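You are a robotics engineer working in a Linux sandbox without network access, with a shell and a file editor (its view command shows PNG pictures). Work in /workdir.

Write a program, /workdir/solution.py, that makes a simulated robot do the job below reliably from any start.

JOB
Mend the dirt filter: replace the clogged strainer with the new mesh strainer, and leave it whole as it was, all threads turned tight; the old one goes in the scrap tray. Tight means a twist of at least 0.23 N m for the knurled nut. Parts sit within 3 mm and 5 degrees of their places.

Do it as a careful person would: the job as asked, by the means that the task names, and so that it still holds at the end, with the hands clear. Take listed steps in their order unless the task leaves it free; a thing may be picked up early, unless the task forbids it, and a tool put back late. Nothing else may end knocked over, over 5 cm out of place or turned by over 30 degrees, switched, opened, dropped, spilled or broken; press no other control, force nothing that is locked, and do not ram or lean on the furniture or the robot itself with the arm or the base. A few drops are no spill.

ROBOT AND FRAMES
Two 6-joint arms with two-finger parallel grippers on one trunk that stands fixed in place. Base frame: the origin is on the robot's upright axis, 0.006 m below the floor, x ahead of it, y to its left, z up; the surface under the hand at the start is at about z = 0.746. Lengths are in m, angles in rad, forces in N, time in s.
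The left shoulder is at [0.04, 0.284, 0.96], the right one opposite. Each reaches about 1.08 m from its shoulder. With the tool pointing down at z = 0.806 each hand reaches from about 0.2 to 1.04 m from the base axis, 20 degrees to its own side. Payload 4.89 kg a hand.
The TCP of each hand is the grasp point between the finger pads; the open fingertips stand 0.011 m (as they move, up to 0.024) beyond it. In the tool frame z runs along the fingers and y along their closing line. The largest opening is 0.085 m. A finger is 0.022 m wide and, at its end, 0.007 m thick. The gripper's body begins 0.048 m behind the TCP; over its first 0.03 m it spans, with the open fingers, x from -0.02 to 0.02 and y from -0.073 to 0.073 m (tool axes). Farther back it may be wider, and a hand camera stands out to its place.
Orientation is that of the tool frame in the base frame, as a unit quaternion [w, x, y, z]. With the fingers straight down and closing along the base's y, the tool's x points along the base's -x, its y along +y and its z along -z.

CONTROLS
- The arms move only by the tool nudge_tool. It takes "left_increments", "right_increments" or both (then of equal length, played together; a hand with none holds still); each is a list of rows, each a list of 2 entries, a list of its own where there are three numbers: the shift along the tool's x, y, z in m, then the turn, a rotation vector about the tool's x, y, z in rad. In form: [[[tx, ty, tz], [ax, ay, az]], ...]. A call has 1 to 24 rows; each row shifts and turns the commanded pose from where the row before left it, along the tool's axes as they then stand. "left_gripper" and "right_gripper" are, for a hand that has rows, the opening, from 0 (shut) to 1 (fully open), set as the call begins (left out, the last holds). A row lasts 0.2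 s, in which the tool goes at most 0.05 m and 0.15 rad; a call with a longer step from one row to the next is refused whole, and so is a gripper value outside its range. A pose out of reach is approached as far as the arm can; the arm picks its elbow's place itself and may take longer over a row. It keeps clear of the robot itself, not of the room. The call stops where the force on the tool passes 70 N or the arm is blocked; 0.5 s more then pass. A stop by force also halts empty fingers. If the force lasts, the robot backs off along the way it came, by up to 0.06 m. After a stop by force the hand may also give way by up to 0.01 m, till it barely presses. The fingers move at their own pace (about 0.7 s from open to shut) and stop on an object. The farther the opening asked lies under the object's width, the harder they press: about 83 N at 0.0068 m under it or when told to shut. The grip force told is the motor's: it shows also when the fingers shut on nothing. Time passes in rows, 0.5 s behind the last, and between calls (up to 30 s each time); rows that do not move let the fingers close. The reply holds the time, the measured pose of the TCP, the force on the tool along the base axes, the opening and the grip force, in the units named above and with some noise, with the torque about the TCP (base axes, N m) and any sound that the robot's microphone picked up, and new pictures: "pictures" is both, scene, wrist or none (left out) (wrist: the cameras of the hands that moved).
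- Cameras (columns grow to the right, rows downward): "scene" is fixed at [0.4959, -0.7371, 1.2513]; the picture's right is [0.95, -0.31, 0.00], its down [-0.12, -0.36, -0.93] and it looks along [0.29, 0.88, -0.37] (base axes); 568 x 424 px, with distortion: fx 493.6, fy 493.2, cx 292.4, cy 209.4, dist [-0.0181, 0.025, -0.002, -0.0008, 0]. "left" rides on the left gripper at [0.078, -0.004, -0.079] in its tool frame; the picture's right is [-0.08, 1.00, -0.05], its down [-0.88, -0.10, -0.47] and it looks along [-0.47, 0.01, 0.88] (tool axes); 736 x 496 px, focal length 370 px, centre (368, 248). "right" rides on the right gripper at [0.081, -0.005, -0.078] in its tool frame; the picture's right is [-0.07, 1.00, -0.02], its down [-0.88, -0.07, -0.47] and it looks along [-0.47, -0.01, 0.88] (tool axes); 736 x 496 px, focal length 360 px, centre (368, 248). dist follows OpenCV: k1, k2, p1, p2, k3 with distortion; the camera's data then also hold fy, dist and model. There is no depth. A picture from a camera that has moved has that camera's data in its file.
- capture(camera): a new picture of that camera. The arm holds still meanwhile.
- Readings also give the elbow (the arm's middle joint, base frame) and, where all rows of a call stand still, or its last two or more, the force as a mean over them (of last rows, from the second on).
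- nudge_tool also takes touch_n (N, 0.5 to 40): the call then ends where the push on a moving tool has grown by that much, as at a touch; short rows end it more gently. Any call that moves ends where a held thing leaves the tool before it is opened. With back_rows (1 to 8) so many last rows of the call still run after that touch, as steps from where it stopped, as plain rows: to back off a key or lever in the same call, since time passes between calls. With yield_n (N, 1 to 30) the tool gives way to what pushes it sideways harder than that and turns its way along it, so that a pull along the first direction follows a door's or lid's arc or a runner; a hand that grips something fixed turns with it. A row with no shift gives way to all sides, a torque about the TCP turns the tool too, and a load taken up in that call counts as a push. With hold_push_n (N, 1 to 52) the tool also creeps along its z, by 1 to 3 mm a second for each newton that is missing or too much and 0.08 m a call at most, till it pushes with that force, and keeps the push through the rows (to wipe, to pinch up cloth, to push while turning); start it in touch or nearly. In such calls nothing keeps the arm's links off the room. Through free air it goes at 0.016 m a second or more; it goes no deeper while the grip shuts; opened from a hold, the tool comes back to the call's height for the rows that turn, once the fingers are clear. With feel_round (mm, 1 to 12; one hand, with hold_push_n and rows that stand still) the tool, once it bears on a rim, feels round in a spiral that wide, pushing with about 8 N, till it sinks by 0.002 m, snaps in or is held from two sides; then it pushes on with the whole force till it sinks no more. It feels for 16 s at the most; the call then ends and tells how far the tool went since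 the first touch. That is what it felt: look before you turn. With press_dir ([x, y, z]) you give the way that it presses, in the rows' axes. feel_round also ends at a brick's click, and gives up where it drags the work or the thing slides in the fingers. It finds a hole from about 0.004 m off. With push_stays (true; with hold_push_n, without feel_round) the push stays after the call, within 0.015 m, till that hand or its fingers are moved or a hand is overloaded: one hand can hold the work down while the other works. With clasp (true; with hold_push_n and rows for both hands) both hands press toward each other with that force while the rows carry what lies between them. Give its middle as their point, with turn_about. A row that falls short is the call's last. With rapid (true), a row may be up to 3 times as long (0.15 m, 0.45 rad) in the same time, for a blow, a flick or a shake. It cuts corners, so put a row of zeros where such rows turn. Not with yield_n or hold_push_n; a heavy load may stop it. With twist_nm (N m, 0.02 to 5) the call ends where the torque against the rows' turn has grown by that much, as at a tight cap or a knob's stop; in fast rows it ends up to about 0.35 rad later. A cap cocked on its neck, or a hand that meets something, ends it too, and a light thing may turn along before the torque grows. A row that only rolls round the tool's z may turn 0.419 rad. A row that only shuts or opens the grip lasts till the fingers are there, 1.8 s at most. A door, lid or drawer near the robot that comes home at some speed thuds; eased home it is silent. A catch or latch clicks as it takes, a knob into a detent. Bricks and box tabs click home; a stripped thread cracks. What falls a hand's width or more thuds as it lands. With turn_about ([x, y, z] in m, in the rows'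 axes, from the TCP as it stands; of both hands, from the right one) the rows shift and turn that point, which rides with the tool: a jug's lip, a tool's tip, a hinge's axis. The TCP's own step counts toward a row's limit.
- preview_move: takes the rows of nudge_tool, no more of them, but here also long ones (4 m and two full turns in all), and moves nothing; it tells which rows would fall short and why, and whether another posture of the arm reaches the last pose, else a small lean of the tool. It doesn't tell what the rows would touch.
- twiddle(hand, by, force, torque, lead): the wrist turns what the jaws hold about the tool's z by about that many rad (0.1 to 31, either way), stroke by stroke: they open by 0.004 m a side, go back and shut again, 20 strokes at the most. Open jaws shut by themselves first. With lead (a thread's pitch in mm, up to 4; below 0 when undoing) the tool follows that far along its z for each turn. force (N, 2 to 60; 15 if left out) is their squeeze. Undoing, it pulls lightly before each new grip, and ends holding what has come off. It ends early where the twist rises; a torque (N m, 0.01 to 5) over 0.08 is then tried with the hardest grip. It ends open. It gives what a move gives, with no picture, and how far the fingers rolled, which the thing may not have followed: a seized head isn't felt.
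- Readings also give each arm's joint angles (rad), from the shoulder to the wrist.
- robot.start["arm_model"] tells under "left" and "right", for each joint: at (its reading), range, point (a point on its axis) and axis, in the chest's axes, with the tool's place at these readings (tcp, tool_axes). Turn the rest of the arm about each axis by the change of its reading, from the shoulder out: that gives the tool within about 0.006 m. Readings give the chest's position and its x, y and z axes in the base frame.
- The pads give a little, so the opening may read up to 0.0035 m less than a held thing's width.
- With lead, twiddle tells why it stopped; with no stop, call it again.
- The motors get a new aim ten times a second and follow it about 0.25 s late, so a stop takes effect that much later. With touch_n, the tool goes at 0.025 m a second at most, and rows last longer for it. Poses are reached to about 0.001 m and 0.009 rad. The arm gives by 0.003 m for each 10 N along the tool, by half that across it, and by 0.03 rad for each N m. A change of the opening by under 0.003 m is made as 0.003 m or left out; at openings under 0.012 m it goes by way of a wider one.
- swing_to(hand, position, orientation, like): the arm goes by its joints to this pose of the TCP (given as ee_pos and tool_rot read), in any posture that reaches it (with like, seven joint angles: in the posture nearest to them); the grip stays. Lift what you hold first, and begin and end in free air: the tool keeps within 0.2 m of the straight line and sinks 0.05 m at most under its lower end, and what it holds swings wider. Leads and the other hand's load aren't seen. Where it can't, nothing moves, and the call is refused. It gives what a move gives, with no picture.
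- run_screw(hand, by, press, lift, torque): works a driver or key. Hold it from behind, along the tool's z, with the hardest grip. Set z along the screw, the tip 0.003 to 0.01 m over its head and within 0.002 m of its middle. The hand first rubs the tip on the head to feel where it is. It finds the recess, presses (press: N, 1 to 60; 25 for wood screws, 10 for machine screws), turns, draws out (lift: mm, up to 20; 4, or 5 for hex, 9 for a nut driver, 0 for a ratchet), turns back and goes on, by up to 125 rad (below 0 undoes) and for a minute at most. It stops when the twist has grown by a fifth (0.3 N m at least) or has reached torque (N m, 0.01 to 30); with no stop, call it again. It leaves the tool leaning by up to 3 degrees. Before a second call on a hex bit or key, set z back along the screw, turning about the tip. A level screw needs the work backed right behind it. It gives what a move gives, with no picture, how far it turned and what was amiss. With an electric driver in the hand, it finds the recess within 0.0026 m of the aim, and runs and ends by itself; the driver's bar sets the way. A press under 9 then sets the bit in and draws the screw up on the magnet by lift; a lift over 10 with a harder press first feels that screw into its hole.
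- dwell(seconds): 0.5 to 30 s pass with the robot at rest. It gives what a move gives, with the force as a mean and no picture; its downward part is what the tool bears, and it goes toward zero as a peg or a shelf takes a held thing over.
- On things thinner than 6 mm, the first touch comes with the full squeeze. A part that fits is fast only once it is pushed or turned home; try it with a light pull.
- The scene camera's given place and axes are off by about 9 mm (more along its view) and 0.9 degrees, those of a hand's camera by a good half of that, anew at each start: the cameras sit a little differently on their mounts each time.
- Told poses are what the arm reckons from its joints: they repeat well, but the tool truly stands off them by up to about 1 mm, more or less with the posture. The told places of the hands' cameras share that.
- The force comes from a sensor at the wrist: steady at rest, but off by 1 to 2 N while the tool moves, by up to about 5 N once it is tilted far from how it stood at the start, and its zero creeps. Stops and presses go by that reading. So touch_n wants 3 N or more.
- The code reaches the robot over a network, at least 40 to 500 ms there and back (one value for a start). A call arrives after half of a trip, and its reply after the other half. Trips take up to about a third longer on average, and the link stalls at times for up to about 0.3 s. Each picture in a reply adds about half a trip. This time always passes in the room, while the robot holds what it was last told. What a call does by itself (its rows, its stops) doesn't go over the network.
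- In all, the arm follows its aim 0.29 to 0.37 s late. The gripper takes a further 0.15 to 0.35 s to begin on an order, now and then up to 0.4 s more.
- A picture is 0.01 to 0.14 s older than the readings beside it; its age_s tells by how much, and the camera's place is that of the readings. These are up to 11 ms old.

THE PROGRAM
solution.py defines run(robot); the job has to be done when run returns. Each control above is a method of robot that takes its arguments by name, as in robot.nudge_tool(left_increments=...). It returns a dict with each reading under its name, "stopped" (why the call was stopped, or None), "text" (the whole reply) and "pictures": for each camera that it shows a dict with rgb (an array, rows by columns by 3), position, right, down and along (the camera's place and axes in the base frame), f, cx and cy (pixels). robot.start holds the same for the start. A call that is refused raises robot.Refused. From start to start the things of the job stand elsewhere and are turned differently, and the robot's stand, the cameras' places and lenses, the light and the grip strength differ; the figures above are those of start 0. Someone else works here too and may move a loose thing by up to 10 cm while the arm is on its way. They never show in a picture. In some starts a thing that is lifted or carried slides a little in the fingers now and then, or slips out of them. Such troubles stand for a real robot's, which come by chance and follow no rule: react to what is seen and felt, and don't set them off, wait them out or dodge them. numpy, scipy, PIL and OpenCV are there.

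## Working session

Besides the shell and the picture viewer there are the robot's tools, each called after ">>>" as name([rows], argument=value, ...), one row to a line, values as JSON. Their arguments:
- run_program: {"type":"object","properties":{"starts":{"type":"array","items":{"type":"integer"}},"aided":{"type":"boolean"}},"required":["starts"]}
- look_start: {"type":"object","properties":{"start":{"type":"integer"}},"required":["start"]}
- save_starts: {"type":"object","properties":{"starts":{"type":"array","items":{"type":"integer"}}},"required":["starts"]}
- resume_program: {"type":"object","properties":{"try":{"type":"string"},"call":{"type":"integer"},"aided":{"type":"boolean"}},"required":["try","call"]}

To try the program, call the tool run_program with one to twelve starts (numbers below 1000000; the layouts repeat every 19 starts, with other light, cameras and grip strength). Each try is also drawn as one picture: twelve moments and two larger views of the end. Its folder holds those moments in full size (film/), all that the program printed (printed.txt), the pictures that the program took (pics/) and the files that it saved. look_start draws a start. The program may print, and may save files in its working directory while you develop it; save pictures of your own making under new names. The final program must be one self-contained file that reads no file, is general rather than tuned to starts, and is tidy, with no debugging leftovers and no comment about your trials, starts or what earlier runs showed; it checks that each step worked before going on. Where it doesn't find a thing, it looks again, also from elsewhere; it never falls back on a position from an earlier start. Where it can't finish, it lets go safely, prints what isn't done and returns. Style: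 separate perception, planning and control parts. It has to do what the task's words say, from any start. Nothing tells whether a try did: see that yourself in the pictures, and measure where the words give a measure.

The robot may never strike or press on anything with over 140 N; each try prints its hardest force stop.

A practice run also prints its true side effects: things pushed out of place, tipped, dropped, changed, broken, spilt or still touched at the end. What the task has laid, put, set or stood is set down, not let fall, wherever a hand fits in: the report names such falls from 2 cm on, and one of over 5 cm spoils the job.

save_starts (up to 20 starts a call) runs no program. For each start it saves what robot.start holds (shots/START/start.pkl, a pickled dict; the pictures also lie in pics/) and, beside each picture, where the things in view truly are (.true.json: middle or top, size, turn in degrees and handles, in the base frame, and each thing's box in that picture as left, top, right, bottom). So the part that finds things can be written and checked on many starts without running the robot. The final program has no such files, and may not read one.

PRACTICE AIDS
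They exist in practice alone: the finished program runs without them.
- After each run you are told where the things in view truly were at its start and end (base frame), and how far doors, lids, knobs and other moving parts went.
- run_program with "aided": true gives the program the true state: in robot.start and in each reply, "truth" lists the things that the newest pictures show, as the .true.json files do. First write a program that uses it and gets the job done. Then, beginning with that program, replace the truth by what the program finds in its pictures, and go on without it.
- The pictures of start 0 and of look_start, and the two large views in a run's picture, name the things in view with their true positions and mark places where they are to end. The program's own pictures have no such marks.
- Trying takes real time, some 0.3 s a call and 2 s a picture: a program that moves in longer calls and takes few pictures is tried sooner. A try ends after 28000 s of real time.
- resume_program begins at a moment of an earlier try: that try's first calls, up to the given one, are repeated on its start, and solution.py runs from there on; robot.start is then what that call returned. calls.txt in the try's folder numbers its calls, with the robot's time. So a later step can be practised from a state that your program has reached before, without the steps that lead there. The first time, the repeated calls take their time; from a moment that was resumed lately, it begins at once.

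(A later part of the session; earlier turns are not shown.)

```bash
cd /workdir/dev; cat p1_model.py p2b_scene.py
```

```text
"""Mend the dirt filter: strip it, swap the strainer, build it up again and tighten the nut.

The file has five parts: shapes, perception, planning, control and the job itself.
"""
from contextlib import suppress
from copy import copy
from dataclasses import dataclass, replace
from itertools import combinations, product

import cv2
import numpy as np
from scipy import ndimage
from scipy.optimize import least_squares
from scipy.spatial.transform import Rotation

# ======================================================================================
# Shapes
# ======================================================================================

X, Y, UP = np.eye(3)
JAW_MAX = 0.085
PALM = 0.048

# Heights on the filter above the table, at nominal size.
ROD_TOP, SEAT_RIM = 0.154, 0.06
SEAT = {"new strainer": 0.044, "old strainer": 0.044, "insert": 0.099, "bowl": 0.044,
        "ring": 0.128, "nut": 0.142}
PLATE = np.array([0.07, 0.045])
LEAFLET = np.array([0.2, 0.46, 0.28])
TRAY_RIM, TRAY_FLOOR = 0.03, 0.004


class Trouble(Exception):
    """A step did not work."""


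def unit(v):
    return v / np.maximum(np.linalg.norm(v, axis=-1, keepdims=True), 1e-12)


def turn(vector):
    return Rotation.from_rotvec(vector).as_matrix()


def rotvec(matrix):
    return Rotation.from_matrix(matrix).as_rotvec()


def level(angle):
    """The level direction with this heading."""
    return np.array([np.cos(angle), np.sin(angle), 0.0])


def at_height(point, z):
    return np.array([point[0], point[1], z])


def level_distance(points, point):
    return np.linalg.norm((points - point)[..., :2], axis=-1)


def pointing_down(yaw=0.0, lean=0.0):
    """Tool axes with the camera facing along yaw and the fingers leaning that way."""
    return turn(UP * yaw) @ turn(-Y * lean) @ np.diag([-1.0, 1.0, -1.0])


def fingertip(gap):
    """How far the fingertips stand beyond the TCP at this opening."""
    return float(np.interp(gap, [0.025, 0.036, 0.045, 0.06, 0.073, 0.085],
                           [0.0237, 0.0229, 0.0218, 0.0187, 0.0152, 0.0108]))


def frame_round(axis):
    """Two unit vectors square to an axis and to each other."""
    first = unit(np.cross(axis, X if abs(axis[0]) < 0.8 else Y))
    return first, np.cross(axis, first)


def box_corners(*spans):
    return np.array(np.meshgrid(*spans)).reshape(len(spans), -1).T


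@dataclass(frozen=True)
class Shape:
    """A round part: a stack of drums (radius, foot, top), with heights taken from its middle.

    bores are the radii of its openings at foot and top, and marks those of circles on its faces.
    width is what the jaws span; colours holds the share of it that each of its colours covers.
    lying is the tilt at which it rests on its side.
    """

    colours: dict
    drums: np.ndarray
    bores: np.ndarray
    marks: np.ndarray
    width: float
    reversible: bool = False
    lying: float = np.pi / 2

    @classmethod
    def of(cls, colours, drums, bores, width, marks=(), **traits):
        """From sizes in millimetres, with heights taken from the foot."""
        drums = np.array(drums, float)
        drums[:, 1:] -= drums[-1, 2] / 2
        return cls(colours, drums, np.array(bores), np.array(marks), width, **traits).scaled(0.001)

    def scaled(self, scale):
        return replace(self, **{size: getattr(self, size) * scale for size in ("drums", "bores", "marks", "width")})

    @property
    def colour(self):
        return next(iter(self.colours))

    @property
    def half(self):
        return self.drums[-1, 2]

    @property
    def radius(self):
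        return self.drums[:, 0].max()

    @property
    def steady(self):
        """The tilt from which it drops back on its foot when let go."""
        return 0.2 if self.half > self.radius else 1.0

    def depth(self, axis):
        """How far the part reaches below its middle with its axis this way."""
        side = np.sqrt(max(0.0, 1 - axis[2] ** 2))
        return max(r * side - z * axis[2] for r, *ends in self.drums for z in ends)


STRAINER = [(17.9, 0, 5), (17.5, 5, 55), (17.9, 55, 60)]
BOWL = [(27.7, 0, 82), (26, 82, 84)]
SHAPES = {
    "nut": Shape.of({"brass": 0.6}, [(10.5, 0, 4), (15.4, 4, 15), (14.7, 15, 16)], (4.3, 4.3), 32),
    "ring": Shape.of({"red": 0.3}, [(21, 0, 14)], (4.6, 4.6), 42, (7.8, 17.2), reversible=True),
    "bowl": Shape.of({"dark": 0.6}, BOWL, (24.5, 4.6), 56),
    "bowl with ring": Shape.of({"dark": 0.35, "red": 0.06}, BOWL + [(21, 84, 98)], (24.5, 4.6), 56, (7.8, 17.2)),
    "insert": Shape.of({"blue": 0.6}, [(14.3, 0, 5), (21, 5, 8), (13, 8, 22)], (4.6, 4.6), 24, lying=2.13),
    "old strainer": Shape.of({"brown": 0.6}, STRAINER, (14.7, 14.7), 36, reversible=True),
    "new strainer": Shape.of({"mesh": 0.35}, STRAINER, (14.7, 14.7), 36, reversible=True),
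}


@dataclass(frozen=True)
class Place:
    """The middle of a round part and the way its top points."""

    middle: np.ndarray
    axis: np.ndarray

    def from_tool(self, pos, rot):
        return Place(pos + rot @ self.middle, rot @ self.axis)

    def in_tool(self, pos, rot):
        return Place(rot.T @ (self.middle - pos), rot.T @ self.axis)

    @property
    def tilt(self):
        return np.arccos(np.clip(self.axis[2], -1, 1))


@dataclass(frozen=True)
class Block:
    """An upright box on the table, its outline widened all round by a rounding."""

    foot: np.ndarray
    heading: float
    half: np.ndarray
    height: float
    rounding: float = 0.0

    def away(self, points):
        """Level distance of points from the block; below zero inside it."""
        over = np.abs(((points - self.foot) @ turn(UP * self.heading))[..., :2]) - self.half
        return np.linalg.norm(np.maximum(over, 0), axis=-1) + np.minimum(over.max(-1), 0) - self.rounding

    def piece(self, offset, half, height, rounding=0.0):
        """Another block, placed in this one's axes."""
        foot = self.foot + turn(UP * self.heading) @ [*offset, 0]
        return Block(foot, self.heading, np.array(half, float), height, rounding)

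    def hull(self):
        corners = box_corners([-1, 1], [-1, 1], [0, 1]) * [*self.half, self.height]
        spokes = self.rounding * np.array([level(a) for a in np.arange(12) * np.pi / 6])
        return self.foot + (corners[:, None] + spokes).reshape(-1, 3) @ turn(UP * self.heading).T


def hull_points(shape, place):
    first, second = frame_round(place.axis)
    angles = np.linspace(0, 2 * np.pi, 24, endpoint=False)[:, None]
    spokes = np.cos(angles) * first + np.sin(angles) * second
    return np.vstack([place.middle + r * spokes + z * place.axis for r, *ends in shape.drums for z in ends])


def edge_support(view, pixels, normals):
    """How well the picture has edges at these pixels (last but one axis) that face along the normals."""
    bins = np.round(np.arctan2(normals[:, 1], normals[:, 0]) * View.BINS / np.pi).astype(int) % View.BINS
    spots = np.clip(pixels + 0.5, 0, np.array(view.clear.shape[::-1]) - 1).astype(np.int32)
    return view.edge_maps[bins, spots[..., 1], spots[..., 0]] / np.float32(255)


class Grid:
    """Square cells over the table."""

    CELL = 0.005

    def __init__(self, middle, reach=0.75):
        self.middle, self.corner = middle, middle[:2] - reach
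        steps = np.arange(0, 2 * reach, self.CELL)
        self.points = np.stack(np.meshgrid(self.corner[0] + steps, self.corner[1] + steps, middle[2],
                                           indexing="ij"), -1)[:, :, 0]

    def read(self, layer, points):
        index = np.clip(np.round((points[..., :2] - self.corner) / self.CELL), 0, len(layer) - 1).astype(int)
        return layer[index[..., 0], index[..., 1]]

    def bare(self, views, height=0.0):
        """Cells through which, at this height, some view sees the bare table."""
        return np.any([sample(view.bare, view.project(self.points + height * UP)) > 0.5 for view in views], 0)

    def inset(self, layer):
        """How far each cell lies inside a region."""
        return ndimage.distance_transform_edt(layer) * self.CELL


def find_plate(views, foot, scale):
    """The filter's blue base plate."""
    half = PLATE * scale
    ends = box_corners([-0.93, -0.8, 0.8, 0.93], [-0.9, -0.75, -0.6, 0.6, 0.75, 0.9], [1]) * [*half, 0.008]
    blues = [view.likeness("blue") for view in views]
    headings = np.radians(np.arange(0, 180, 1.0))
    scores = [sum(sample(blue, view.project(foot + ends @ turn(UP * heading).T)).sum()
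                  for view, blue in zip(views, blues)) for heading in headings]
    return Block(foot, headings[ndimage.gaussian_filter1d(scores, 4, mode="wrap").argmax()], half, 0.009 * scale)


def find_leaflet(views, grid):
    """The leaflet's stand, from the longest straight border between paper and table; or None.

    It faces the robot, and its heading points from that border to its back.
    """
    bare = grid.bare(views)
    paper = np.zeros_like(bare)
    for view in views:
        white = cv2.morphologyEx((view.likeness("paper") > 0.5).astype(np.uint8), cv2.MORPH_CLOSE, np.ones((7, 7)))
        patches, _ = ndimage.label(ndimage.binary_fill_holes(white) & (view.bare < 0.5))
        ink = np.bincount(patches.ravel(), (view.likeness("red") + view.likeness("blue")).ravel())
        printed = ((ink[patches] > 300) & (patches > 0)).astype(np.float32)
        paper |= sample(printed, view.project(grid.points)) > 0.5
    paper &= ~bare
    border, lines = grid.points[paper & (grid.inset(paper) < 0.008)], []
    for heading in np.radians(np.arange(-40, 41)):
        probes = border + np.outer([-0.035, -0.02, 0.025, 0.05], level(heading))[:, None]
        edge = border[grid.read(bare, probes[:2]).any(0) & grid.read(paper, probes[2:]).all(0)]
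        depths = edge @ level(heading)
        for front in depths[::4]:
            on = np.abs(depths - front) < 0.004
            lines.append((edge[on], heading, depths[on].mean() - 0.004))
    lines = sorted((line for line in lines if len(line[0]) > 15), key=lambda line: -len(line[0]))
    foremost = (line for line in lines if (grid.points[paper] @ level(line[1]) < line[2] - 0.01).sum() < 150)
    on, heading, front = next(foremost, [None] * 3)
    if on is None:
        return None
    back, across = level(heading), level(heading + np.pi / 2)
    low, high = np.percentile(on @ across, [0, 100])
    span = np.arange(min(low, high - LEAFLET[1]), max(high, low + LEAFLET[1]), grid.CELL)
    open_ground = span[grid.read(bare, (front + 0.02) * back + np.outer(span, across))]
    low, high = max([span[0], *open_ground[open_ground < low]]), min([span[-1], *open_ground[open_ground > high]])
    middle = (front + LEAFLET[0] / 2) * back + (low + high) / 2 * across
    return Block(at_height(middle, grid.middle[2]), heading, np.array([LEAFLET[0], high - low]) / 2, LEAFLET[2])


def find_tray(views, grid, taken):
    """The tray: a box of about its size, with bare table round it, where nothing else is known; or None."""
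    solid = ~grid.bare(views) & ~grid.bare(views, TRAY_RIM)
    core = grid.inset(solid & ~taken) > 0.04
    blobs, count = ndimage.label(core)
    best, best_share = None, 0.6
    for i in range(1, count + 1):
        away = grid.inset(blobs != i)
        middle, size, degrees = cv2.minAreaRect(grid.points[away <= 0.04][:, :2].astype(np.float32))
        share = (~solid | taken)[(away > 0.055) & (away < 0.07)].mean()
        if 0.085 < min(size) and max(size) < 0.2 and share > best_share:
            best = Block(at_height(middle, grid.middle[2]), np.radians(degrees), np.array(size) / 2, TRAY_RIM)
            best_share = share
    return best


def colour_spots(shape, views, grid, heights, allowed, count):
    """The likeliest middles of a part, by its colour in all views that should see it."""
    votes, found = [], []
    for view in views:
        size = view.focal[0] * shape.radius / (view.eye[2] - grid.middle[2])
        like = blur(view.likeness(shape.colour) * (1 - view.bare), 0.5 * size)
        votes.append(np.dstack([(np.sqrt(like) - 2 * view.bare) * view.clear, view.clear]))
    cells = grid.points[~grid.bare(views, heights[0]) | (np.linalg.norm(grid.points - grid.middle, axis=2) < 0.05)]
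    for height in heights:
        points = cells + height * UP
        total, sees = sum(sample(vote, view.project(points)) for view, vote in zip(views, votes)).T
        found.append(np.column_stack([points, total / (sees + 0.5)])[total > 0.25 * (sees + 0.5)])
    points, scores, spots = np.vstack(found)[:, :3], np.vstack(found)[:, 3], []
    scores = scores * allowed(points)
    while len(spots) < count and scores.any():
        spots.append(points[scores.argmax()])
        scores[np.linalg.norm((points - spots[-1])[:, :2], axis=1) < 0.02] = 0
    return spots


def match_near(shape, place, views, offsets):
    """The shift among those given that best lays the part's edges on those of the pictures."""
    total, weight = np.zeros(len(offsets)), 20.0
    for view in views:
        points, normals, kinds = visible_edges(shape, place, view, 32)
        pixels = view.project(points) + (view.project(place.middle + offsets) - view.project(place.middle))[:, None]
        total += edge_support(view, pixels, normals) @ EdgeMatch.WEIGHT[kinds]
        weight += EdgeMatch.WEIGHT[kinds].sum()
    return total.max() / weight, Place(place.middle + offsets[total.argmax()], place.axis)


def looks_right(shape, place, views):
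    """How well the colours bear out a place: the part's own within its outline, and dark in an upright bore."""
    shares, darks = [], []
    for view in views:
        body = view.shadow(hull_points(shape.scaled(0.92), place)) & (view.clear > 0)
        facing = unit(view.eye - place.middle) @ place.axis
        end = np.sign(facing) * shape.half
        mouth = replace(shape, drums=np.array([[0.8 * shape.bores[int(facing > 0)], end, end]]))
        bore = view.shadow(hull_points(mouth, place)) & (view.clear > 0)
        shares.append([(view.likeness(colour) * (1 - view.bare))[body & ~bore] for colour in shape.colours])
        if min(abs(facing), abs(place.axis[2])) > 0.6 and bore.sum() > 10 and (body & ~bore).any():
            darks.append(np.percentile(view.rgb[bore].max(1), 25) / np.percentile(view.rgb[body & ~bore].max(1), 75))
    shares = np.concatenate(shares, axis=1)
    cover = shares.sum(1) / max(shares.shape[1], 100) / list(shape.colours.values())
    return float(ramp(cover, 0.33, 1.0).prod() * ramp(-np.median(darks or [0]), -1.1, -0.7))


def best_fit(shape, views, guesses, offsets, shifts, tilting=False, keep=4):
    """Search round each guess and refine the best few. Gives the best place and how sure it is."""
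    rough = sorted((match_near(shape, guess, views, offsets) for guess in guesses), key=lambda found: -found[0])
    best = guesses[0], 0.0
    for _, place in rough[:keep]:
        place, share, _ = fit_place(shape, place, views, shifts, frame_round(place.axis) if tilting else ())
        sure = share * looks_right(shape, place, views)
        if sure > best[1]:
            best = place, sure
    return best


def spread(reach, step):
    return np.arange(-round(reach / step), round(reach / step) + 1) * step


def find_shifted(shape, views, place, reach=0.015):
    """The part as it is thought to lie, but maybe shifted a little over the table."""
    return best_fit(shape, views, [place], box_corners(*[spread(reach, 0.001)] * 2, [0]), (X, Y))


def find_fallen(shape, views, spot, floor=None):
    """The part near a spot in any attitude: resting at this height, or at any if none is given."""
    axes = [np.cos(tilt) * UP + np.sin(tilt) * level(heading)
            for tilt in np.radians(np.arange(0, 91 if shape.reversible else 181, 15))
            for heading in np.linspace(0, 2 * np.pi, max(1, round(28 * np.sin(tilt))), endpoint=False)]
    reach = 0.008 + 0.3 * shape.half
    if floor is None:
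        guesses = [Place(spot, axis) for axis in axes]
        offsets = box_corners(*[spread(reach, reach / 5)] * 3)
    else:
        guesses = [Place(at_height(spot, floor + shape.depth(axis)), axis) for axis in axes]
        offsets = box_corners(*[spread(reach + 0.004, 0.0015)] * 2, [0])
    return best_fit(shape, views, guesses, offsets, (X, Y, UP), tilting=True, keep=8)


def find_in_hand(shape, view, hold):
    """The part between the fingers, in the tool's axes. It is taken as slid, or turned, only on good grounds."""
    def pitched(angle):
        return Place(hold.middle, turn(Y * angle) @ hold.axis).from_tool(view.pos, view.rot)

    def fitted(place, turns, doubt):
        place, share, _ = fit_place(shape, place, [view], view.rot.T, turns, reaches=(5, 3, 2, 2))
        return place.in_tool(view.pos, view.rot), share - doubt

    steps = spread(0.012, 0.001)
    offsets = box_corners(steps, [0], steps) @ view.rot.T
    slid = match_near(shape, pitched(0), [view], offsets)[1]
    turned = max((match_near(shape, pitched(angle), [view], offsets) for angle in spread(0.6, 0.06)),
                 key=lambda found: found[0])[1]
    return max(fitted(pitched(0), (), 0), fitted(slid, (), 0.04), fitted(turned, view.rot[:, 1], 0.14),
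               key=lambda fit: fit[1])


@dataclass(frozen=True)
class Sighting:
    """Where pictures show a part, how sure that is, and which of the shapes it has."""

    place: Place = None
    sure: float = 0.0
    form: str = ""


def surest(sightings):
    return max(sightings, key=lambda sighting: sighting.sure * (0.85 if sighting.form == "bowl" else 1))


class World:
    """What is known of the things on the table.

    The magnet ring clings to the bowl, so the two count as one part unless they come apart.
    """

    def __init__(self, foot, scale):
        self.foot, self.scale, self.grid = foot, scale, Grid(foot)
        self.plate = self.leaflet = self.tray = None
        self.table = self.vacant = np.zeros(self.grid.points.shape[:2], bool)
        self.stack = ["old strainer", "insert", "bowl", "nut"]
        self.loose = {}
        self.held = self.hold = None
        self.ring_on_bowl = True

    @property
    def floor(self):
        return self.foot[2]

    @property
    def rod_top(self):
        return self.floor + ROD_TOP * self.scale

    def set_floor(self, height, scale):
        self.foot, self.scale = at_height(self.foot, height), scale
        self.grid = Grid(self.foot)
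        self.plate, self.leaflet, self.tray = (block and replace(block, foot=at_height(block.foot, height))
                                               for block in (self.plate, self.leaflet, self.tray))
        for name, place in self.loose.items():
            axis = UP if place.tilt < 0.2 else place.axis
            self.loose[name] = Place(at_height(place.middle, height + self.shape(name).depth(axis)), axis)

    def lift(self, name):
        """Note that a part is no longer where it was."""
        self.loose.pop(name, None)
        self.stack = [other for other in self.stack if other != name]

    def forms(self, name):
        """The shapes that a part may have, the expected one first."""
        return ["bowl with ring", "bowl"] if name == "bowl" and self.ring_on_bowl else [name]

    def shape(self, name, form=None):
        return SHAPES[form or self.forms(name)[0]].scaled(self.scale)

    def seat(self, name, form=None):
        return Place(self.foot + (SEAT[name] * self.scale + self.shape(name, form).half) * UP, UP)

    def knows(self, name):
        return name in (*self.stack, *self.loose, self.held) or (name == "ring" and self.ring_on_bowl)

    def note(self, name, sighting):
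        """Take a loose part's place from a sighting. One that is all but flat on the table is just so."""
        self.ring_on_bowl &= sighting.form != "bowl"
        shape, middle, axis = self.shape(name), sighting.place.middle, sighting.place.axis
        if shape.reversible and axis[2] < 0:
            axis = -axis
        if abs(axis[2]) > 0.992 and middle[2] - shape.half < self.floor + 0.0025:
            middle, axis = at_height(middle, self.floor + shape.half), np.sign(axis[2]) * UP
        self.loose[name] = Place(middle, axis)

    def stands(self, name):
        """Whether a loose part stands upright on the table."""
        place = self.loose[name]
        return place.tilt < 0.01 and place.middle[2] - self.shape(name).half < self.floor + 0.001

    def in_tray(self, name):
        """Whether a loose part is down in the tray, within its rim."""
        hull = hull_points(self.shape(name), self.loose[name])
        return self.tray.away(hull).max() < 0.003 and hull[:, 2].min() < self.floor + TRAY_RIM / 2

    def load(self):
        """Points round the held part, in the tool's axes."""
        return hull_points(self.shape(self.held), self.hold) if self.held else np.zeros((0, 3))

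    def part_block(self, name, place):
        shape, upright = self.shape(name), abs(place.axis[2])
        half = [shape.half * np.hypot(*place.axis[:2]), shape.radius * (1 - upright)]
        return Block(at_height(place.middle, self.floor), np.arctan2(place.axis[1], place.axis[0]), np.array(half),
                     place.middle[2] + shape.depth(-place.axis) - self.floor, shape.radius * upright)

    def blocks(self, without=None):
        """Everything that stands on the table, as blocks."""
        s = self.scale
        blocks = [self.plate, self.plate.piece((0, 0), (0.078 * s, 0.016 * s), 0.042 * s),
                  self.plate.piece((0, 0), (0.058 * s, 0.021 * s), 0.046 * s),
                  self.plate.piece((0, 0), (0, 0), 0.052 * s, 0.033 * s),
                  self.plate.piece((0, 0), (0, 0), ROD_TOP * s, 0.004 * s)]
        places = {**{name: self.seat(name) for name in self.stack}, **self.loose}
        blocks += [self.part_block(name, place) for name, place in places.items() if name != without]
        if self.tray:
            long, wide = self.tray.half
            blocks.append(self.tray.piece((0, 0), self.tray.half, TRAY_FLOOR))
            for side in (-1, 1):
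                blocks.append(self.tray.piece((side * (long - 0.002), 0), (0.004, wide), TRAY_RIM + 0.002))
                blocks.append(self.tray.piece((0, side * (wide - 0.002)), (long, 0.004), TRAY_RIM + 0.002))
        if self.leaflet:
            deep, wide = self.leaflet.half
            for share in np.arange(12) / 12:
                back = 0.7 * deep * share
                blocks.append(self.leaflet.piece((back, 0), (deep - back, wide), (share + 1 / 12) * LEAFLET[2]))
        return blocks

    def support(self, point, without=None):
        """The height of what is under a point."""
        return self.floor + max([b.height for b in self.blocks(without) if b.away(point) < 0], default=0.0)

    def over_table(self, points):
        """Which points are within the outline of all the table that has been seen."""
        outline = cv2.convexHull(np.argwhere(self.table.T).astype(np.int32))
        return self.grid.read(cv2.fillConvexPoly(np.zeros(self.table.shape, np.uint8), outline, 1), points) > 0

    def is_empty(self, points, without=None):
        return ~np.any([(b.away(points) < 0) & (points[..., 2] < self.floor + b.height)
                        for b in self.blocks(without)], 0)

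    def unhidden(self, views, point, without=None):
        """The views with whatever stands between the camera and this point masked out."""
        blocks = [block for block in self.blocks(without) if block.height > 0.012]
        nearer = [point + 0.002 * unit(at_height(view.eye - point, 0)) for view in views]
        return [view.without(*[block.hull() for block in blocks if 0 < block.away(near) < block.away(point)])
                for view, near in zip(views, nearer)]

    def survey(self, views):
        """Note the bare table, the leaflet and the tray where the views show them."""
        self.vacant = self.grid.bare(views)
        self.table = self.table | self.vacant
        self.leaflet = find_leaflet(views, self.grid) or self.leaflet
        if not self.tray:
            taken = np.any([block.away(self.grid.points) < 0.012 for block in self.blocks("old strainer")], 0)
            self.tray = find_tray(views, self.grid, taken)

    def gone(self, view):
        """The things in whose place this view shows the bare table."""
        bare = self.grid.points[self.grid.bare([view])]
        gone = [name for name, place in self.loose.items()
                if (self.part_block(name, place).away(bare) < -0.007).sum() > 3 + 12 * (abs(place.axis[2]) < 0.9)]
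        return gone + ["tray"] * bool(self.tray and (self.tray.away(bare) < -0.015).sum() > 9)

    def find_on_rod(self, name, views):
        """The part on the rod, at its seat or above it."""
        sightings = []
        for form in self.forms(name):
            shape, seat = self.shape(name, form), self.seat(name, form)
            top = seat.middle + shape.half * UP
            rod = [Block(top, 0.0, np.zeros(2), self.rod_top - top[2], 0.0042).hull()] * int(self.rod_top > top[2])
            seen = [view.without(*rod, below=self.floor + SEAT_RIM * self.scale) for view in views]
            lifts = np.arange(-0.002, self.rod_top + 0.02 - top[2], 0.0005)
            place, sure = best_fit(shape, seen, [seat], np.outer(lifts, UP), (X, Y, UP))
            sightings.append(Sighting(place, sure * (np.linalg.norm((place.middle - top)[:2]) < 0.003), form))
        return surest(sightings)

    def find(self, name, views, region):
        """Search the views for a loose part, among the points that region accepts."""
        def allowed(points):
            return self.is_empty(points, name) & region(points)

        def standing(shape, seen, spot):
            return find_shifted(shape, seen, Place(at_height(spot, self.floor + shape.half), UP))

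        def resting(shape, seen, spot):
            return find_fallen(shape, seen, spot, self.support(spot, name))

        best, usual = Sighting(), self.shape(name)
        heights = np.arange(min(usual.half, usual.radius), ROD_TOP + 0.02, 0.007)
        for search, levels, count in ((standing, [usual.half], 4), (resting, heights, 3), (find_fallen, heights, 2)):
            for spot in colour_spots(usual, views, self.grid, levels, allowed, count):
                seen = self.unhidden(views, spot, name)
                best = surest([best] + [Sighting(*search(self.shape(name, form), seen, spot), form)
                                        for form in self.forms(name)])
                if best.sure > CERTAIN and (usual.reversible or search is not standing):
                    return best
        return best
```

```bash
cd /workdir/dev; cat p3_plan.py p4_control.py debug.py
```

```text
def hand_spheres(gap):
    """The hand as spheres (x, y, z, radius) in the tool's axes."""
    tip, inner = fingertip(gap), gap / 2
    finger = np.array([(0.007, inner + 0.004, tip - 0.004, 0.004), (0.002, inner + 0.008, tip - 0.009, 0.006),
                       (0.004, inner + 0.009, tip - 0.023, 0.009), (0.005, inner + 0.016, tip - 0.05, 0.016),
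                       (0.003, 0.04 + gap / 5, -0.052, 0.018), (0, 0.02, -0.078, 0.027)])
    body = [(0, 0, -0.11, 0.042), (0, 0, -0.155, 0.045), (0, 0, -0.2, 0.048), (0, 0, -0.25, 0.06),
            (0.087, 0, -0.09, 0.035), (0.055, 0, -0.11, 0.02), (-0.05, 0, -0.11, 0.027)]
    return np.vstack([finger * [x, y, 1, 1] for x, y in product((-1, 1), repeat=2)] + [body])


def carrying(hold, place, like):
    """The tool pose, turned as little as may be from like, that brings a held part to a place."""
    rot = Rotation.align_vectors([place.axis], [like @ hold.axis])[0].as_matrix() @ like
    return place.middle - rot @ hold.middle, rot


@dataclass(frozen=True)
class Grasp:
    """A tool pose, the width that the jaws meet there, their opening on the way, and the part's place."""

    pos: np.ndarray
    rot: np.ndarray
    width: float
    gap: float
    place: Place

    @property
    def hold(self):
        return self.place.in_tool(self.pos, self.rot)

    def is_like(self, other):
        return np.linalg.norm(self.pos - other.pos) < 0.015 and np.linalg.norm(rotvec(self.rot.T @ other.rot)) < 0.3


class Planner:
    """Chooses poses, spots and ways for one arm among the things on the table."""

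    YAWS = sorted(np.radians(np.arange(-180, 180, 15)), key=abs)
    LEANS = np.linspace(-1.05, 0.6, 12)
    # How high above a part's foot the pads bear on it, and the fingertips end.
    GRIPS = {"nut": (0.01, 0.0035), "ring": (0.008, 0.003), "bowl": (0.068, 0.055), "insert": (0.017, 0.0115)}
    INSERT_DISC = 0.0075, 0.001

    def __init__(self, kin, world):
        self.kin, self.world = kin, world
        self.yaw = kin.heading(world.foot)
        self.failed = []

    def spheres(self, pos, rot, *gaps):
        """Middles and radii of the spheres that make up wrist and hand, at any of these openings."""
        hand = np.vstack([hand_spheres(gap) for gap in gaps])
        _, wrist, forearm = self.kin.posture(pos, rot[:, 2])
        neck = forearm + self.kin.offset * level(self.kin.heading(wrist) + np.pi / 2)
        return np.vstack([pos + hand[:, :3] @ rot.T, neck, forearm]), np.append(hand[:, 3], [0.065, 0.065])

    def clearance(self, pos, rot, gap, blocks):
        """The least room between hand and things. The fingertips may come close to flat ground."""
        centres, radii = self.spheres(pos, rot, gap)
        heights, tips = centres[:, 2] - self.world.floor, radii < 0.01

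        def above(height):
            room = heights - radii - height
            return np.where(tips & (room > 0.001), room + 0.02, room)

        return min([above(0).min()] + [
            np.maximum(np.hypot(np.maximum(b.away(centres), 0), np.maximum(heights - b.height, 0)) - radii,
                       above(b.height) if b.height < 0.012 else -1).min() for b in blocks])

    def route(self, start, goal, gaps):
        """Poses from one to another, over whatever is in the way. A load is kept low."""
        blocks, load, laden = self.world.blocks(), self.world.load(), bool(self.world.held)
        count = 1 + int(np.linalg.norm((goal[0] - start[0])[:2]) / (0.02 if laden else 0.035)
                        + abs(self.kin.roll(*goal) - self.kin.roll(*start)) / 0.28
                        + np.linalg.norm(goal[1][:, 2] - start[1][:, 2]) / 0.14)
        poses, heights = self.kin.between(start, goal, count), []
        for pos, rot in poses:
            centres, radii = self.spheres(pos, rot, *gaps)
            centres, radii = np.vstack([centres, pos + load @ rot.T]), np.append(radii, np.zeros(len(load)))
            under = np.full(len(radii), 0.0 if laden else 0.1)
            for block in blocks:
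                under = np.where(block.away(centres) < radii + 0.027, np.maximum(under, block.height), under)
            rise = (self.world.floor + under + 0.012 + 1.2 * radii - centres[:, 2]).max()
            heights.append(pos[2] + (rise if laden else max(rise, 0)))
        heights = np.minimum(np.maximum.accumulate(heights), np.maximum.accumulate(heights[::-1])[::-1])
        way = [(at_height(start[0], max(heights[0], start[0][2])), start[1])]
        for (a, a_rot), (b, b_rot), low, high in zip(poses, poses[1:], heights, heights[1:]):
            if high > max(low, way[-1][0][2]) + 0.02:
                way.append((at_height(a, high - 0.005), a_rot))
            if low > high + 0.02:
                way.append((at_height(b, low - 0.005), b_rot))
            way.append((at_height(b, high), b_rot))
        return [pose if self.kin.reaches(*pose, 0.002) else within_reach(self.kin, *pose) for pose in way]

    def outlook(self, target, height, yaw=0.0, back=0.0):
        """A pose in reach whose camera sees the target, from about this high and this far back."""
        yaw = self.yaw + yaw
        pos = at_height(target - back * level(yaw), self.world.floor + height)
        return within_reach(self.kin, pos, pointing_down(yaw))

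    def grasp_at(self, name, place, rot, spare=0.018):
        """The grasp of a part with the tool turned so, the fingertips clear of what the part rests on."""
        shape, scale, along = self.world.shape(name), self.world.scale, rot[:, 2]
        width = shape.width
        if name == "insert" and -along @ place.axis < 0.99:
            width, (pads, tips) = 2 * shape.radius, np.multiply(self.INSERT_DISC, scale)
        elif name in self.GRIPS:
            pads, tips = np.multiply(self.GRIPS[name], scale)
        else:  # A strainer is held so that the palm stays clear of the rod.
            tips = (ROD_TOP - SEAT[name]) * scale - PALM + 0.005 - fingertip(width)
            pads = tips + 0.008
        contact = pads - shape.half
        if shape.half > shape.radius and along @ place.axis > 0.1:
            contact = 0.015 - shape.half
        end = place.middle + contact * place.axis + (pads - tips) * along
        short = place.middle[2] - shape.depth(place.axis) + 0.002 - (end[2] - 0.011 * abs(rot[2, 0]))
        pos = end - fingertip(width) * along + max(short, 0) * UP
        return Grasp(pos, rot, width, min(width + spare, JAW_MAX), place)

    def grasps(self, name, place, leans=(0.0,)):
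        """Grasps of a loose part that are clear and in reach, the roomiest and straightest first.

        Those that have failed are left out while there are others.
        """
        shape, blocks = self.world.shape(name), self.world.blocks(without=name)
        if abs(place.axis[2]) > 0.995:
            places, yaws = [place], [self.yaw + yaw for yaw in self.YAWS]
        else:
            places = [place] + [Place(place.middle, -place.axis)] * shape.reversible
            askew = [yaw for yaw in self.YAWS if abs(np.sin(yaw)) * np.hypot(*place.axis[:2]) < 0.27]
            yaws = np.arctan2(place.axis[1], place.axis[0]) + np.array(askew)
        rated = []
        for way_up, lean, yaw, spare in product(places, leans, yaws, (0.018, 0.008)):
            grasp = self.grasp_at(name, way_up, pointing_down(yaw, lean), spare)
            skew = abs(grasp.rot[:, 1] @ place.axis)
            if skew < 15 * spare and all(self.kin.reaches(grasp.pos + lift * UP, grasp.rot) for lift in (0, 0.11)):
                room = self.clearance(grasp.pos, grasp.rot, grasp.gap, blocks)
                cost = 0.02 * abs(lean) + 0.1 * skew - 0.002 * np.cos(yaw - self.yaw) - 0.4 * spare - min(room, 0.012)
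                if room > 0.0005:
                    rated.append((cost, grasp))
        grasps = [grasp for _, grasp in sorted(rated, key=lambda pair: pair[0])]
        return [grasp for grasp in grasps if not any(map(grasp.is_like, self.failed))] or grasps

    def resting_lean(self, name, hold):
        """The hand's lean that stands a held part up, or else lays it down, and the part's tilt then."""
        shape, leans = self.world.shape(name), np.linspace(self.LEANS[0], self.LEANS[-1], 331)
        tilts = np.arccos(-np.column_stack([np.sin(leans), np.cos(leans)]) @ unit(hold.axis[::2]) * (1 - 1e-12))
        best = np.abs(tilts - (0 if tilts.min() < shape.steady else shape.lying)).argmin()
        return leans[best], tilts[best]

    def righting_grasps(self, name, place):
        """Grasps of a loose part with the tilt that each can leave it at, the most upright first."""
        rated = [(grasp, *self.resting_lean(name, grasp.hold)) for grasp in self.grasps(name, place, self.LEANS)]
        rated.sort(key=lambda item: round(item[2] + abs(item[0].hold.axis[1]) + 0.3 * max(abs(item[1]) - 0.8, 0), 1))
        return [(grasp, tilt) for grasp, _, tilt in rated]

    def resting_poses(self, name, hold, spot, rot):
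        """Clear poses in reach, turned from rot about the upright, that rest the held part on a spot."""
        shape, blocks = self.world.shape(name), self.world.blocks(without=name)
        gap = 2 * shape.radius + 0.018
        for yaw in self.YAWS:
            turned = turn(UP * yaw) @ rot
            pos = spot + shape.depth(turned @ hold.axis) * UP - turned @ hold.middle
            tips = pos[2] + fingertip(shape.width) * turned[2, 2] - 0.011 * abs(turned[2, 0])
            pos = pos + max(spot[2] + 0.002 - tips, 0) * UP
            if (all(self.kin.reaches(pos + lift * UP, turned, 0.012) for lift in (0, 0.11))
                    and self.clearance(pos, turned, gap, blocks) > 0.005):
                yield pos, turned

    def free_spots(self, name, near):
        """Spots on the table with room round them, close to a point and well within reach, the best first."""
        world, cells = self.world, self.world.grid.points
        room = np.min([block.away(cells) for block in world.blocks(without=name)], 0) - world.shape(name).radius
        edge = world.grid.inset(ndimage.binary_fill_holes(world.table | (room < 0.02)))
        stretch = np.linalg.norm((cells - self.kin.base)[..., :2], axis=-1) - self.kin.span
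        cost = (np.linalg.norm((cells - near)[..., :2], axis=-1) + 3 * np.maximum(0.06 - room, 0)
                + np.maximum(0.15 - edge, 0) + 1.5 * np.maximum(stretch + 0.02, 0)
                + np.maximum(0.04 - world.grid.inset(world.vacant), 0))
        cost[(room < 0.035) | (edge < 0.06) | ~world.table] = np.inf
        for _ in range(25):
            best = np.unravel_index(cost.argmin(), cost.shape)
            if np.isfinite(cost[best]):
                yield cells[best]
                cost[np.linalg.norm(cells - cells[best], axis=-1) < 0.05] = np.inf

    def parking_pose(self, name, hold, pos, rot):
        """A pose near this one that stands the held part on the table, or lays it ready to be stood up; or None."""
        lean, tilt = self.resting_lean(name, hold)
        rot = pointing_down(np.arctan2(-rot[0, 1], rot[1, 1]), lean)
        for spot in self.free_spots(name, pos):
            for pose in self.resting_poses(name, hold, spot, rot):
                if tilt < 1 or any(later < 1 for _, later in self.righting_grasps(name, hold.from_tool(*pose))):
                    return pose
        return None

    def tray_pose(self, name, hold, pos, rot):
        """A pose that stands the held part in the tray, or else lays it there; or None."""
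        tray, lean = self.world.tray, self.resting_lean(name, hold)[0]
        rot = pointing_down(np.arctan2(-rot[0, 1], rot[1, 1]), lean)
        spots = tray.foot + TRAY_FLOOR * UP + np.outer([0, 0.012], unit(at_height(self.kin.base - tray.foot, 0)))
        return next((pose for spot in spots for pose in self.resting_poses(name, hold, spot, rot)), None)


def within_reach(kin, pos, rot):
    """The pose, or one drawn back toward the arm's base and leaning out, that the arm can take."""
    for _ in range(60):
        outward = unit(at_height(pos - kin.base, 0))
        if kin.slack(pos, rot) < 0.015:
            pos = pos - 0.01 * outward
            if rot[2, 2] < -0.9:
                rot = turn(0.025 * np.cross(outward, UP)) @ rot
        elif np.linalg.norm((pos - kin.base)[:2]) < 0.36:
            pos = pos + 0.01 * outward
        elif abs(kin.roll(pos, rot)) > kin.ROLL_LIMIT - 0.05:
            rot = rot @ turn(-0.1 * np.sign(kin.roll(pos, rot)) * UP)
    return pos, rot


# ======================================================================================
# Control
# ======================================================================================

class Slipped(Trouble):
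    """The held part has left the fingers."""


class OutOfReach(Trouble):
    """The arm fell short of a pose."""


class Arm:
    """Moves one arm to absolute poses, keeping track of the pose it was last told."""

    GIVE, PLAY = 0.0003, 0.0012
    TURN_GIVE, TURN_PLAY = 0.03, 0.008
    STILL = (np.zeros(3), np.zeros(3))

    def __init__(self, robot, side):
        self.robot, self.side = robot, side
        self.kin = Kinematics(robot.start, side)
        self._read(robot.start)
        self.aim, self.aim_rot = self.pos, self.rot

    def _read(self, reply):
        def get(name):
            return reply.get(f"{self.side}_{name}")

        self.pos = np.array(get("ee_pos"), float)
        self.rot = Rotation.from_quat(np.roll(get("tool_rot"), -1)).as_matrix()
        self.force = np.array(get("mean force") or get("force"), float)
        self.torque = np.array(get("torque"), float)
        self.gap, self.squeeze = get("finger_gap"), get("grip_force")

    def _send(self, rows, gap=None, **options):
        """Play rows of (shift, turn). Tells whether a touch or twist ended them early."""
        options[f"{self.side}_increments"] = [[shift.tolist(), spin.tolist()] for shift, spin in rows]
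        if gap is not None:
            options[f"{self.side}_gripper"] = float(np.clip(gap / JAW_MAX, 0, 1))
        reply = self.robot.nudge_tool(**options)
        self._read(reply)
        for shift, spin in rows:
            self.aim = self.aim + self.aim_rot @ shift
            self.aim_rot = self.aim_rot @ turn(spin)
        stopped = reply["stopped"] or ""
        short = "out of reach" in reply["text"]
        if short or "now the measured one" in stopped:
            self.aim, self.aim_rot = self.pos, self.rot
        elif stopped:
            way = unit(self.aim_rot @ rows[-1][0])
            self.aim = self.aim + way * ((self.pos - self.aim) @ way)
        DBG(quiet=" off %s %s" % (((self.aim - self.pos) * 1000).round(1), (rotvec(self.aim_rot @ self.rot.T) * 1000).round()))
        self._bound_aim()
        if "left the tool" in stopped:
            raise Slipped("the part slipped out of the fingers")
        if "passed its limit" in stopped or "blocked" in stopped:
            raise Trouble(f"the {self.side} arm ran into something")
        if short:
            raise OutOfReach(f"the {self.side} arm did not get to its aim")
        return bool(stopped)

    def _bound_aim(self):
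        """Keep the reckoned aim within the joints' play of where the hand would be without load."""
        pos, rot = self.pos - self.GIVE * self.force, turn(-self.TURN_GIVE * self.torque) @ self.rot
        self.aim = pos + np.clip(self.aim - pos, -self.PLAY, self.PLAY)
        self.aim_rot = turn(np.clip(rotvec(self.aim_rot @ rot.T), -self.TURN_PLAY, self.TURN_PLAY)) @ rot

    def follow(self, poses, step=0.04, gap=None, **options):
        """Pass through poses, by at most step metres a row. Tells whether a touch or twist ended the move."""
        way = [(self.aim, self.aim_rot)]
        for pose in poses:
            way += self.kin.steps(way[-1], pose, step)[1:]
        for first in range(1, len(way), 24):
            part = [(self.aim, self.aim_rot)] + way[first:first + 24]
            rows = [(a_rot.T @ (b - a), rotvec(a_rot.T @ b_rot)) for (a, a_rot), (b, b_rot) in zip(part, part[1:])]
            if self._send(rows, gap, **options):
                return True
        return False

    def move(self, pos, rot=None, **options):
        return self.follow([(pos, self.aim_rot if rot is None else rot)], **options)

    def travel(self, way, step, gap=None):
        """Rise to the first pose of a way, and only then set the jaws and go on."""
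        if way[0][0][2] > self.aim[2] + 0.001:
            self.move(*way[0], step=step)
        self.follow(way[1:], step, gap)

    def to_height(self, z, **options):
        return self.move(at_height(self.aim, z), **options)

    def move_exactly(self, pos, rot, step=0.02):
        """Go to a pose and work off what the joints' friction leaves sideways."""
        self.move(pos, rot, step=step)
        for _ in range(3):
            miss = at_height(pos - self.pos, 0)
            if np.linalg.norm(miss) < 0.0005:
                break
            self.move(self.aim + 0.6 * miss)

    def screw(self, centre, angle, pitch, rate=0.125, **options):
        """Turn clockwise round an upright axis, sinking with a thread. Tells whether a twist ended the turn."""
        angles = np.linspace(0, angle, int(np.ceil(abs(angle) / rate)) + 1)[1:]
        return self.follow([(centre + turn(-UP * a) @ (self.aim - centre) - UP * pitch * a / (2 * np.pi),
                             turn(-UP * a) @ self.aim_rot) for a in angles], **options)

    def roll_to(self, roll):
        """Roll the wrist alone."""
        angle = roll - self.roll_now()
        count = int(abs(angle) / 0.4) + 1
        self._send([(np.zeros(3), UP * angle / count)] * count)

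    def feel_height(self, guess):
        """Lower the fingertips on to a surface at about this height. Gives its true height."""
        self.to_height(guess + fingertip(self.gap) + 0.014)
        if not self.to_height(guess + fingertip(self.gap) - 0.014, step=0.0012, touch_n=4):
            raise Trouble("the fingers felt nothing where the pictures show a surface")
        return self.pos[2] - fingertip(self.gap)

    def feel_down(self, force, width):
        """Bear down and feel round in a spiral till the load sinks."""
        self._send([self.STILL] * 3, hold_push_n=force, feel_round=width, press_dir=(-self.aim_rot[2]).tolist())

    def view(self, mount, **known):
        self.rest()
        picture = self.robot.capture(camera=self.side)["pictures"][self.side]
        return View(picture, mount, self.pos, self.rot, self.gap, **known)

    def roll_now(self):
        return self.kin.roll(self.aim, self.aim_rot)

    def jaws(self, gap):
        self._send([self.STILL], gap)

    def rest(self):
        """Stand still for a steady reading."""
        self._send([self.STILL] * 2)


import pickle as _pk, time as _time
class _Spy:
    """dev only: logs truth and saves pictures with the tool pose"""
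    def __init__(s, robot):
        s.r=robot; s.start=dict(robot.start); s.Refused=robot.Refused; s.n=0; s.T={}; s.log=[]
        if 'right_ee_pos' not in s.start or 'arm_model' not in s.start:
            s.start.update({k:v for k,v in robot.dwell(seconds=0.5).items() if k!='pictures'}); s.start.setdefault('arm_model',_ARM_MODEL)
        s.last=s.start; s.upd(s.start); s.drops=0; s.rng=np.random.default_rng(int(abs(sum(s.start['right_ee_pos']))*1e4)+int(robot.start['pictures']['right']['rgb'].sum()) if robot.start.get('pictures',{}).get('right') else 1)
    def upd(s,r):
        for t in r.get('truth') or []:
            if 'centre' in t:
                o=s.T.get(t['name']); s.T[t['name']]=t=dict(t,n=s.n)
                if o and np.linalg.norm(np.subtract(o['centre'],t['centre']))>0.004 and not o.get('held'):
                    DBG('JUMP',t['name'],'since',o['n'],o['centre'],'->',t['centre'],t['tilt'])
                t['held']=s.last['right_grip_force']>3 and np.linalg.norm(np.subtract(t['centre'],s.last['right_ee_pos']))<0.07
    def cpu(s):
        import resource
        d=_time.process_time()-getattr(s,'t0',_time.process_time())
        if d>8: DBG('  CPU',d,'rss MB',resource.getrusage(resource.RUSAGE_SELF).ru_maxrss//1024)
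    def nudge_tool(s,**k):
        s.cpu()
        rows=k.get('right_increments'); w=JOB and JOB.world
        if DROP and rows and w and w.held and len(k)==1 and s.drops<DROP['max'] and s.last['right_grip_force']>3:
            for i,row in enumerate(rows):
                if np.linalg.norm(row[0])>0.008 and s.rng.random()<DROP.get(w.held,DROP['p']):
                    s.drops+=1
                    if i: s.r.nudge_tool(right_increments=rows[:i]); s.n+=1
                    r=dict(s.r.nudge_tool(right_increments=rows[i:i+3],right_gripper=min(1,(s.last['right_finger_gap']+0.009)/0.0853))); s.n+=1
                    r['stopped']='INJECTED: the held thing left the tool; the commanded pose is now the measured one'
                    s.last=r; s.t0=_time.process_time(); DBG('DROP',w.held,np.subtract(r['right_ee_pos'],w.foot)); return r
        r=s.r.nudge_tool(**k); s.last=r; s.n+=1; s.t0=_time.process_time()
        st=r['stopped'] or ''
        if r.get('heard') or (st and 'as was asked' not in st and 'amount asked' not in st) or 'out of reach' in r['text']:
            DBG('  !! call',r['right_ee_pos'],st[:90],r.get('heard'),[l[:200] for l in r['text'].split('\n') if 'out of reach' in l])
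        s.log.append('%d t%.1f p%s f%s tz%s gap%s %s %s | %s'%(s.n,r['time'],r['right_ee_pos'],r['right_force'],r['right_torque'][2],r['right_finger_gap'],r['right_grip_force'],{a:(b if 'incr' not in a else len(b)) for a,b in k.items()},st[:70]))
        return r
    def dwell(s,**k):
        s.n+=1; s.last=s.r.dwell(**k); return s.last
    def capture(s,**k):
        r=s.r.capture(**k); s.n+=1; s.upd(r)
        p=dict(r['pictures'][k['camera']]); p['rgb']=cv2.imencode('.png',p['rgb'])[1]
        _pk.dump(dict(cam=k['camera'],pic=p,last={a:b for a,b in s.last.items() if a.startswith('right') or a=='time'},truth=dict(s.T),seen=[t['name'] for t in r.get('truth') or []]),open('cap_%04d.pkl'%s.n,'wb'))
        return r
_NAMES={'nut':'knurled nut','ring':'magnet ring','bowl':'filter bowl','insert':'swirl insert','old strainer':'clogged strainer','new strainer':'mesh strainer'}
def DBG(*a,check=None,quiet=None):
    if quiet: SPY.log[-1]=SPY.log[-1].replace(' | ',quiet+' | '); return
    t=' '.join(('%.4g'%x if isinstance(x,float) else str(x.round(1 if abs(x).max()>1.5 else 4)) if isinstance(x,np.ndarray) else str(x)) for x in a)
    if check and check[1] is not None and _NAMES[check[0]] in SPY.T:
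        T=SPY.T[_NAMES[check[0]]]; t+='  ERR %s tilt %.0f/%s'%(((check[1].middle-T['centre'])*1000).round(1),np.degrees(check[1].tilt),T['tilt'])
        if a[0] in ('hold','SLID','in hand'):
            R=Rotation.from_quat(np.roll(SPY.last['right_tool_rot'],-1)).as_matrix(); h=R.T@np.subtract(T['centre'],SPY.last['right_ee_pos'])*1000
            if a[0]!='hold' and (np.abs(h-SPY.h).max()>1.6 or T['tilt']>1): t+=' TRUESLIDE %s'%(h-SPY.h).round(1)
            SPY.h=h
    t='[%d %.0fs] '%(SPY.n,SPY.last['time'])+t
    SPY.log.append('## '+t); open('dbg.txt','a').write(t+'\n')
_run=run
JOB=None
DROP=globals().get('DROP')
_init=Job.__init__
def _job_init(s,r):
    global JOB
    _init(s,r); JOB=s
Job.__init__=_job_init
def run(robot):
    global SPY
    np.set_printoptions(suppress=True,precision=4,linewidth=200)
    SPY=_Spy(robot)
    try: _run(SPY)
    except Exception:
        import traceback; DBG('CRASH',traceback.format_exc()); raise
    finally:
        import resource; DBG('END cpu',_time.process_time(),'rss MB',resource.getrusage(0).ru_maxrss//1024); open('log.txt','w').write('\n'.join(SPY.log))
_ARM_MODEL= {'left': {'at': [0.14713, -0.02059, 0.00017, 1.63799, 1.61443, 1.56416, 0.15219], 'range': [[-2.96706, 2.96706], [-1.65806, 1.95477], [0.0, 0.0], [0.03491, 2.86234], [-1.15192, 4.76475], [-2.96706, 2.96706], [-3.05433, 3.05433]], 'point': [[0.06, 0.42, 0.0], [0.0398, 0.2835, 0.0], [0.0398, 0.2835, 0.0], [0.0503, 0.4144, 0.4249], [0.4377, 0.357, 0.4066], [0.4191, 0.2314, 0.4066], [0.5176, 0.2161, 0.3063]], 'axis': [[0.0, 0.0, -1.0], [0.1465, 0.9892, 0.0], [0.0, 0.0, 0.0], [0.1465, 0.9892, 0.0], [-0.1465, -0.9892, 0.0], [0.9892, -0.1465, -0.003], [0.004, 0.0061, 1.0]], 'slides': [False, False, False, False, False, False, False], 'tcp': [0.517, 0.2152, 0.1643], 'tool_axes':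 [[-1.0, -0.0051, 0.004], [-0.0051, 1.0, -0.0061], [-0.004, -0.0061, -1.0]]}, 'right': {'at': [0.00855, 0.13998, 0.0, 1.39557, 1.53694, 1.56957, 0.00942], 'range': [[-2.96706, 2.96706], [-1.65806, 1.95477], [0.0, 0.0], [0.03491, 2.86234], [-1.15192, 4.76475], [-2.96706, 2.96706], [-3.05433, 3.05433]], 'point': [[0.06, -0.42, 0.0], [0.0588, -0.282, 0.0], [0.0588, -0.282, 0.0], [0.1192, -0.4125, 0.4208], [0.511, -0.4091, 0.4346], [0.5099, -0.2821, 0.4346], [0.61, -0.2811, 0.3348]], 'axis': [[0.0, 0.0, 1.0], [-0.0086, 1.0, 0.0], [0.0, 0.0, 0.0], [-0.0086, 1.0, 0.0], [0.0086, -1.0, 0.0], [-1.0, -0.0086, -0.0013], [0.0013, 0.0013, -1.0]], 'slides': [False, False, False, False, False, False, False], 'tcp': [0.6102, -0.281, 0.1927], 'tool_axes': [[-1.0, 0.0009, -0.0013], [0.0009, 1.0, 0.0013], [0.0013, 0.0013, -1.0]]}}
```

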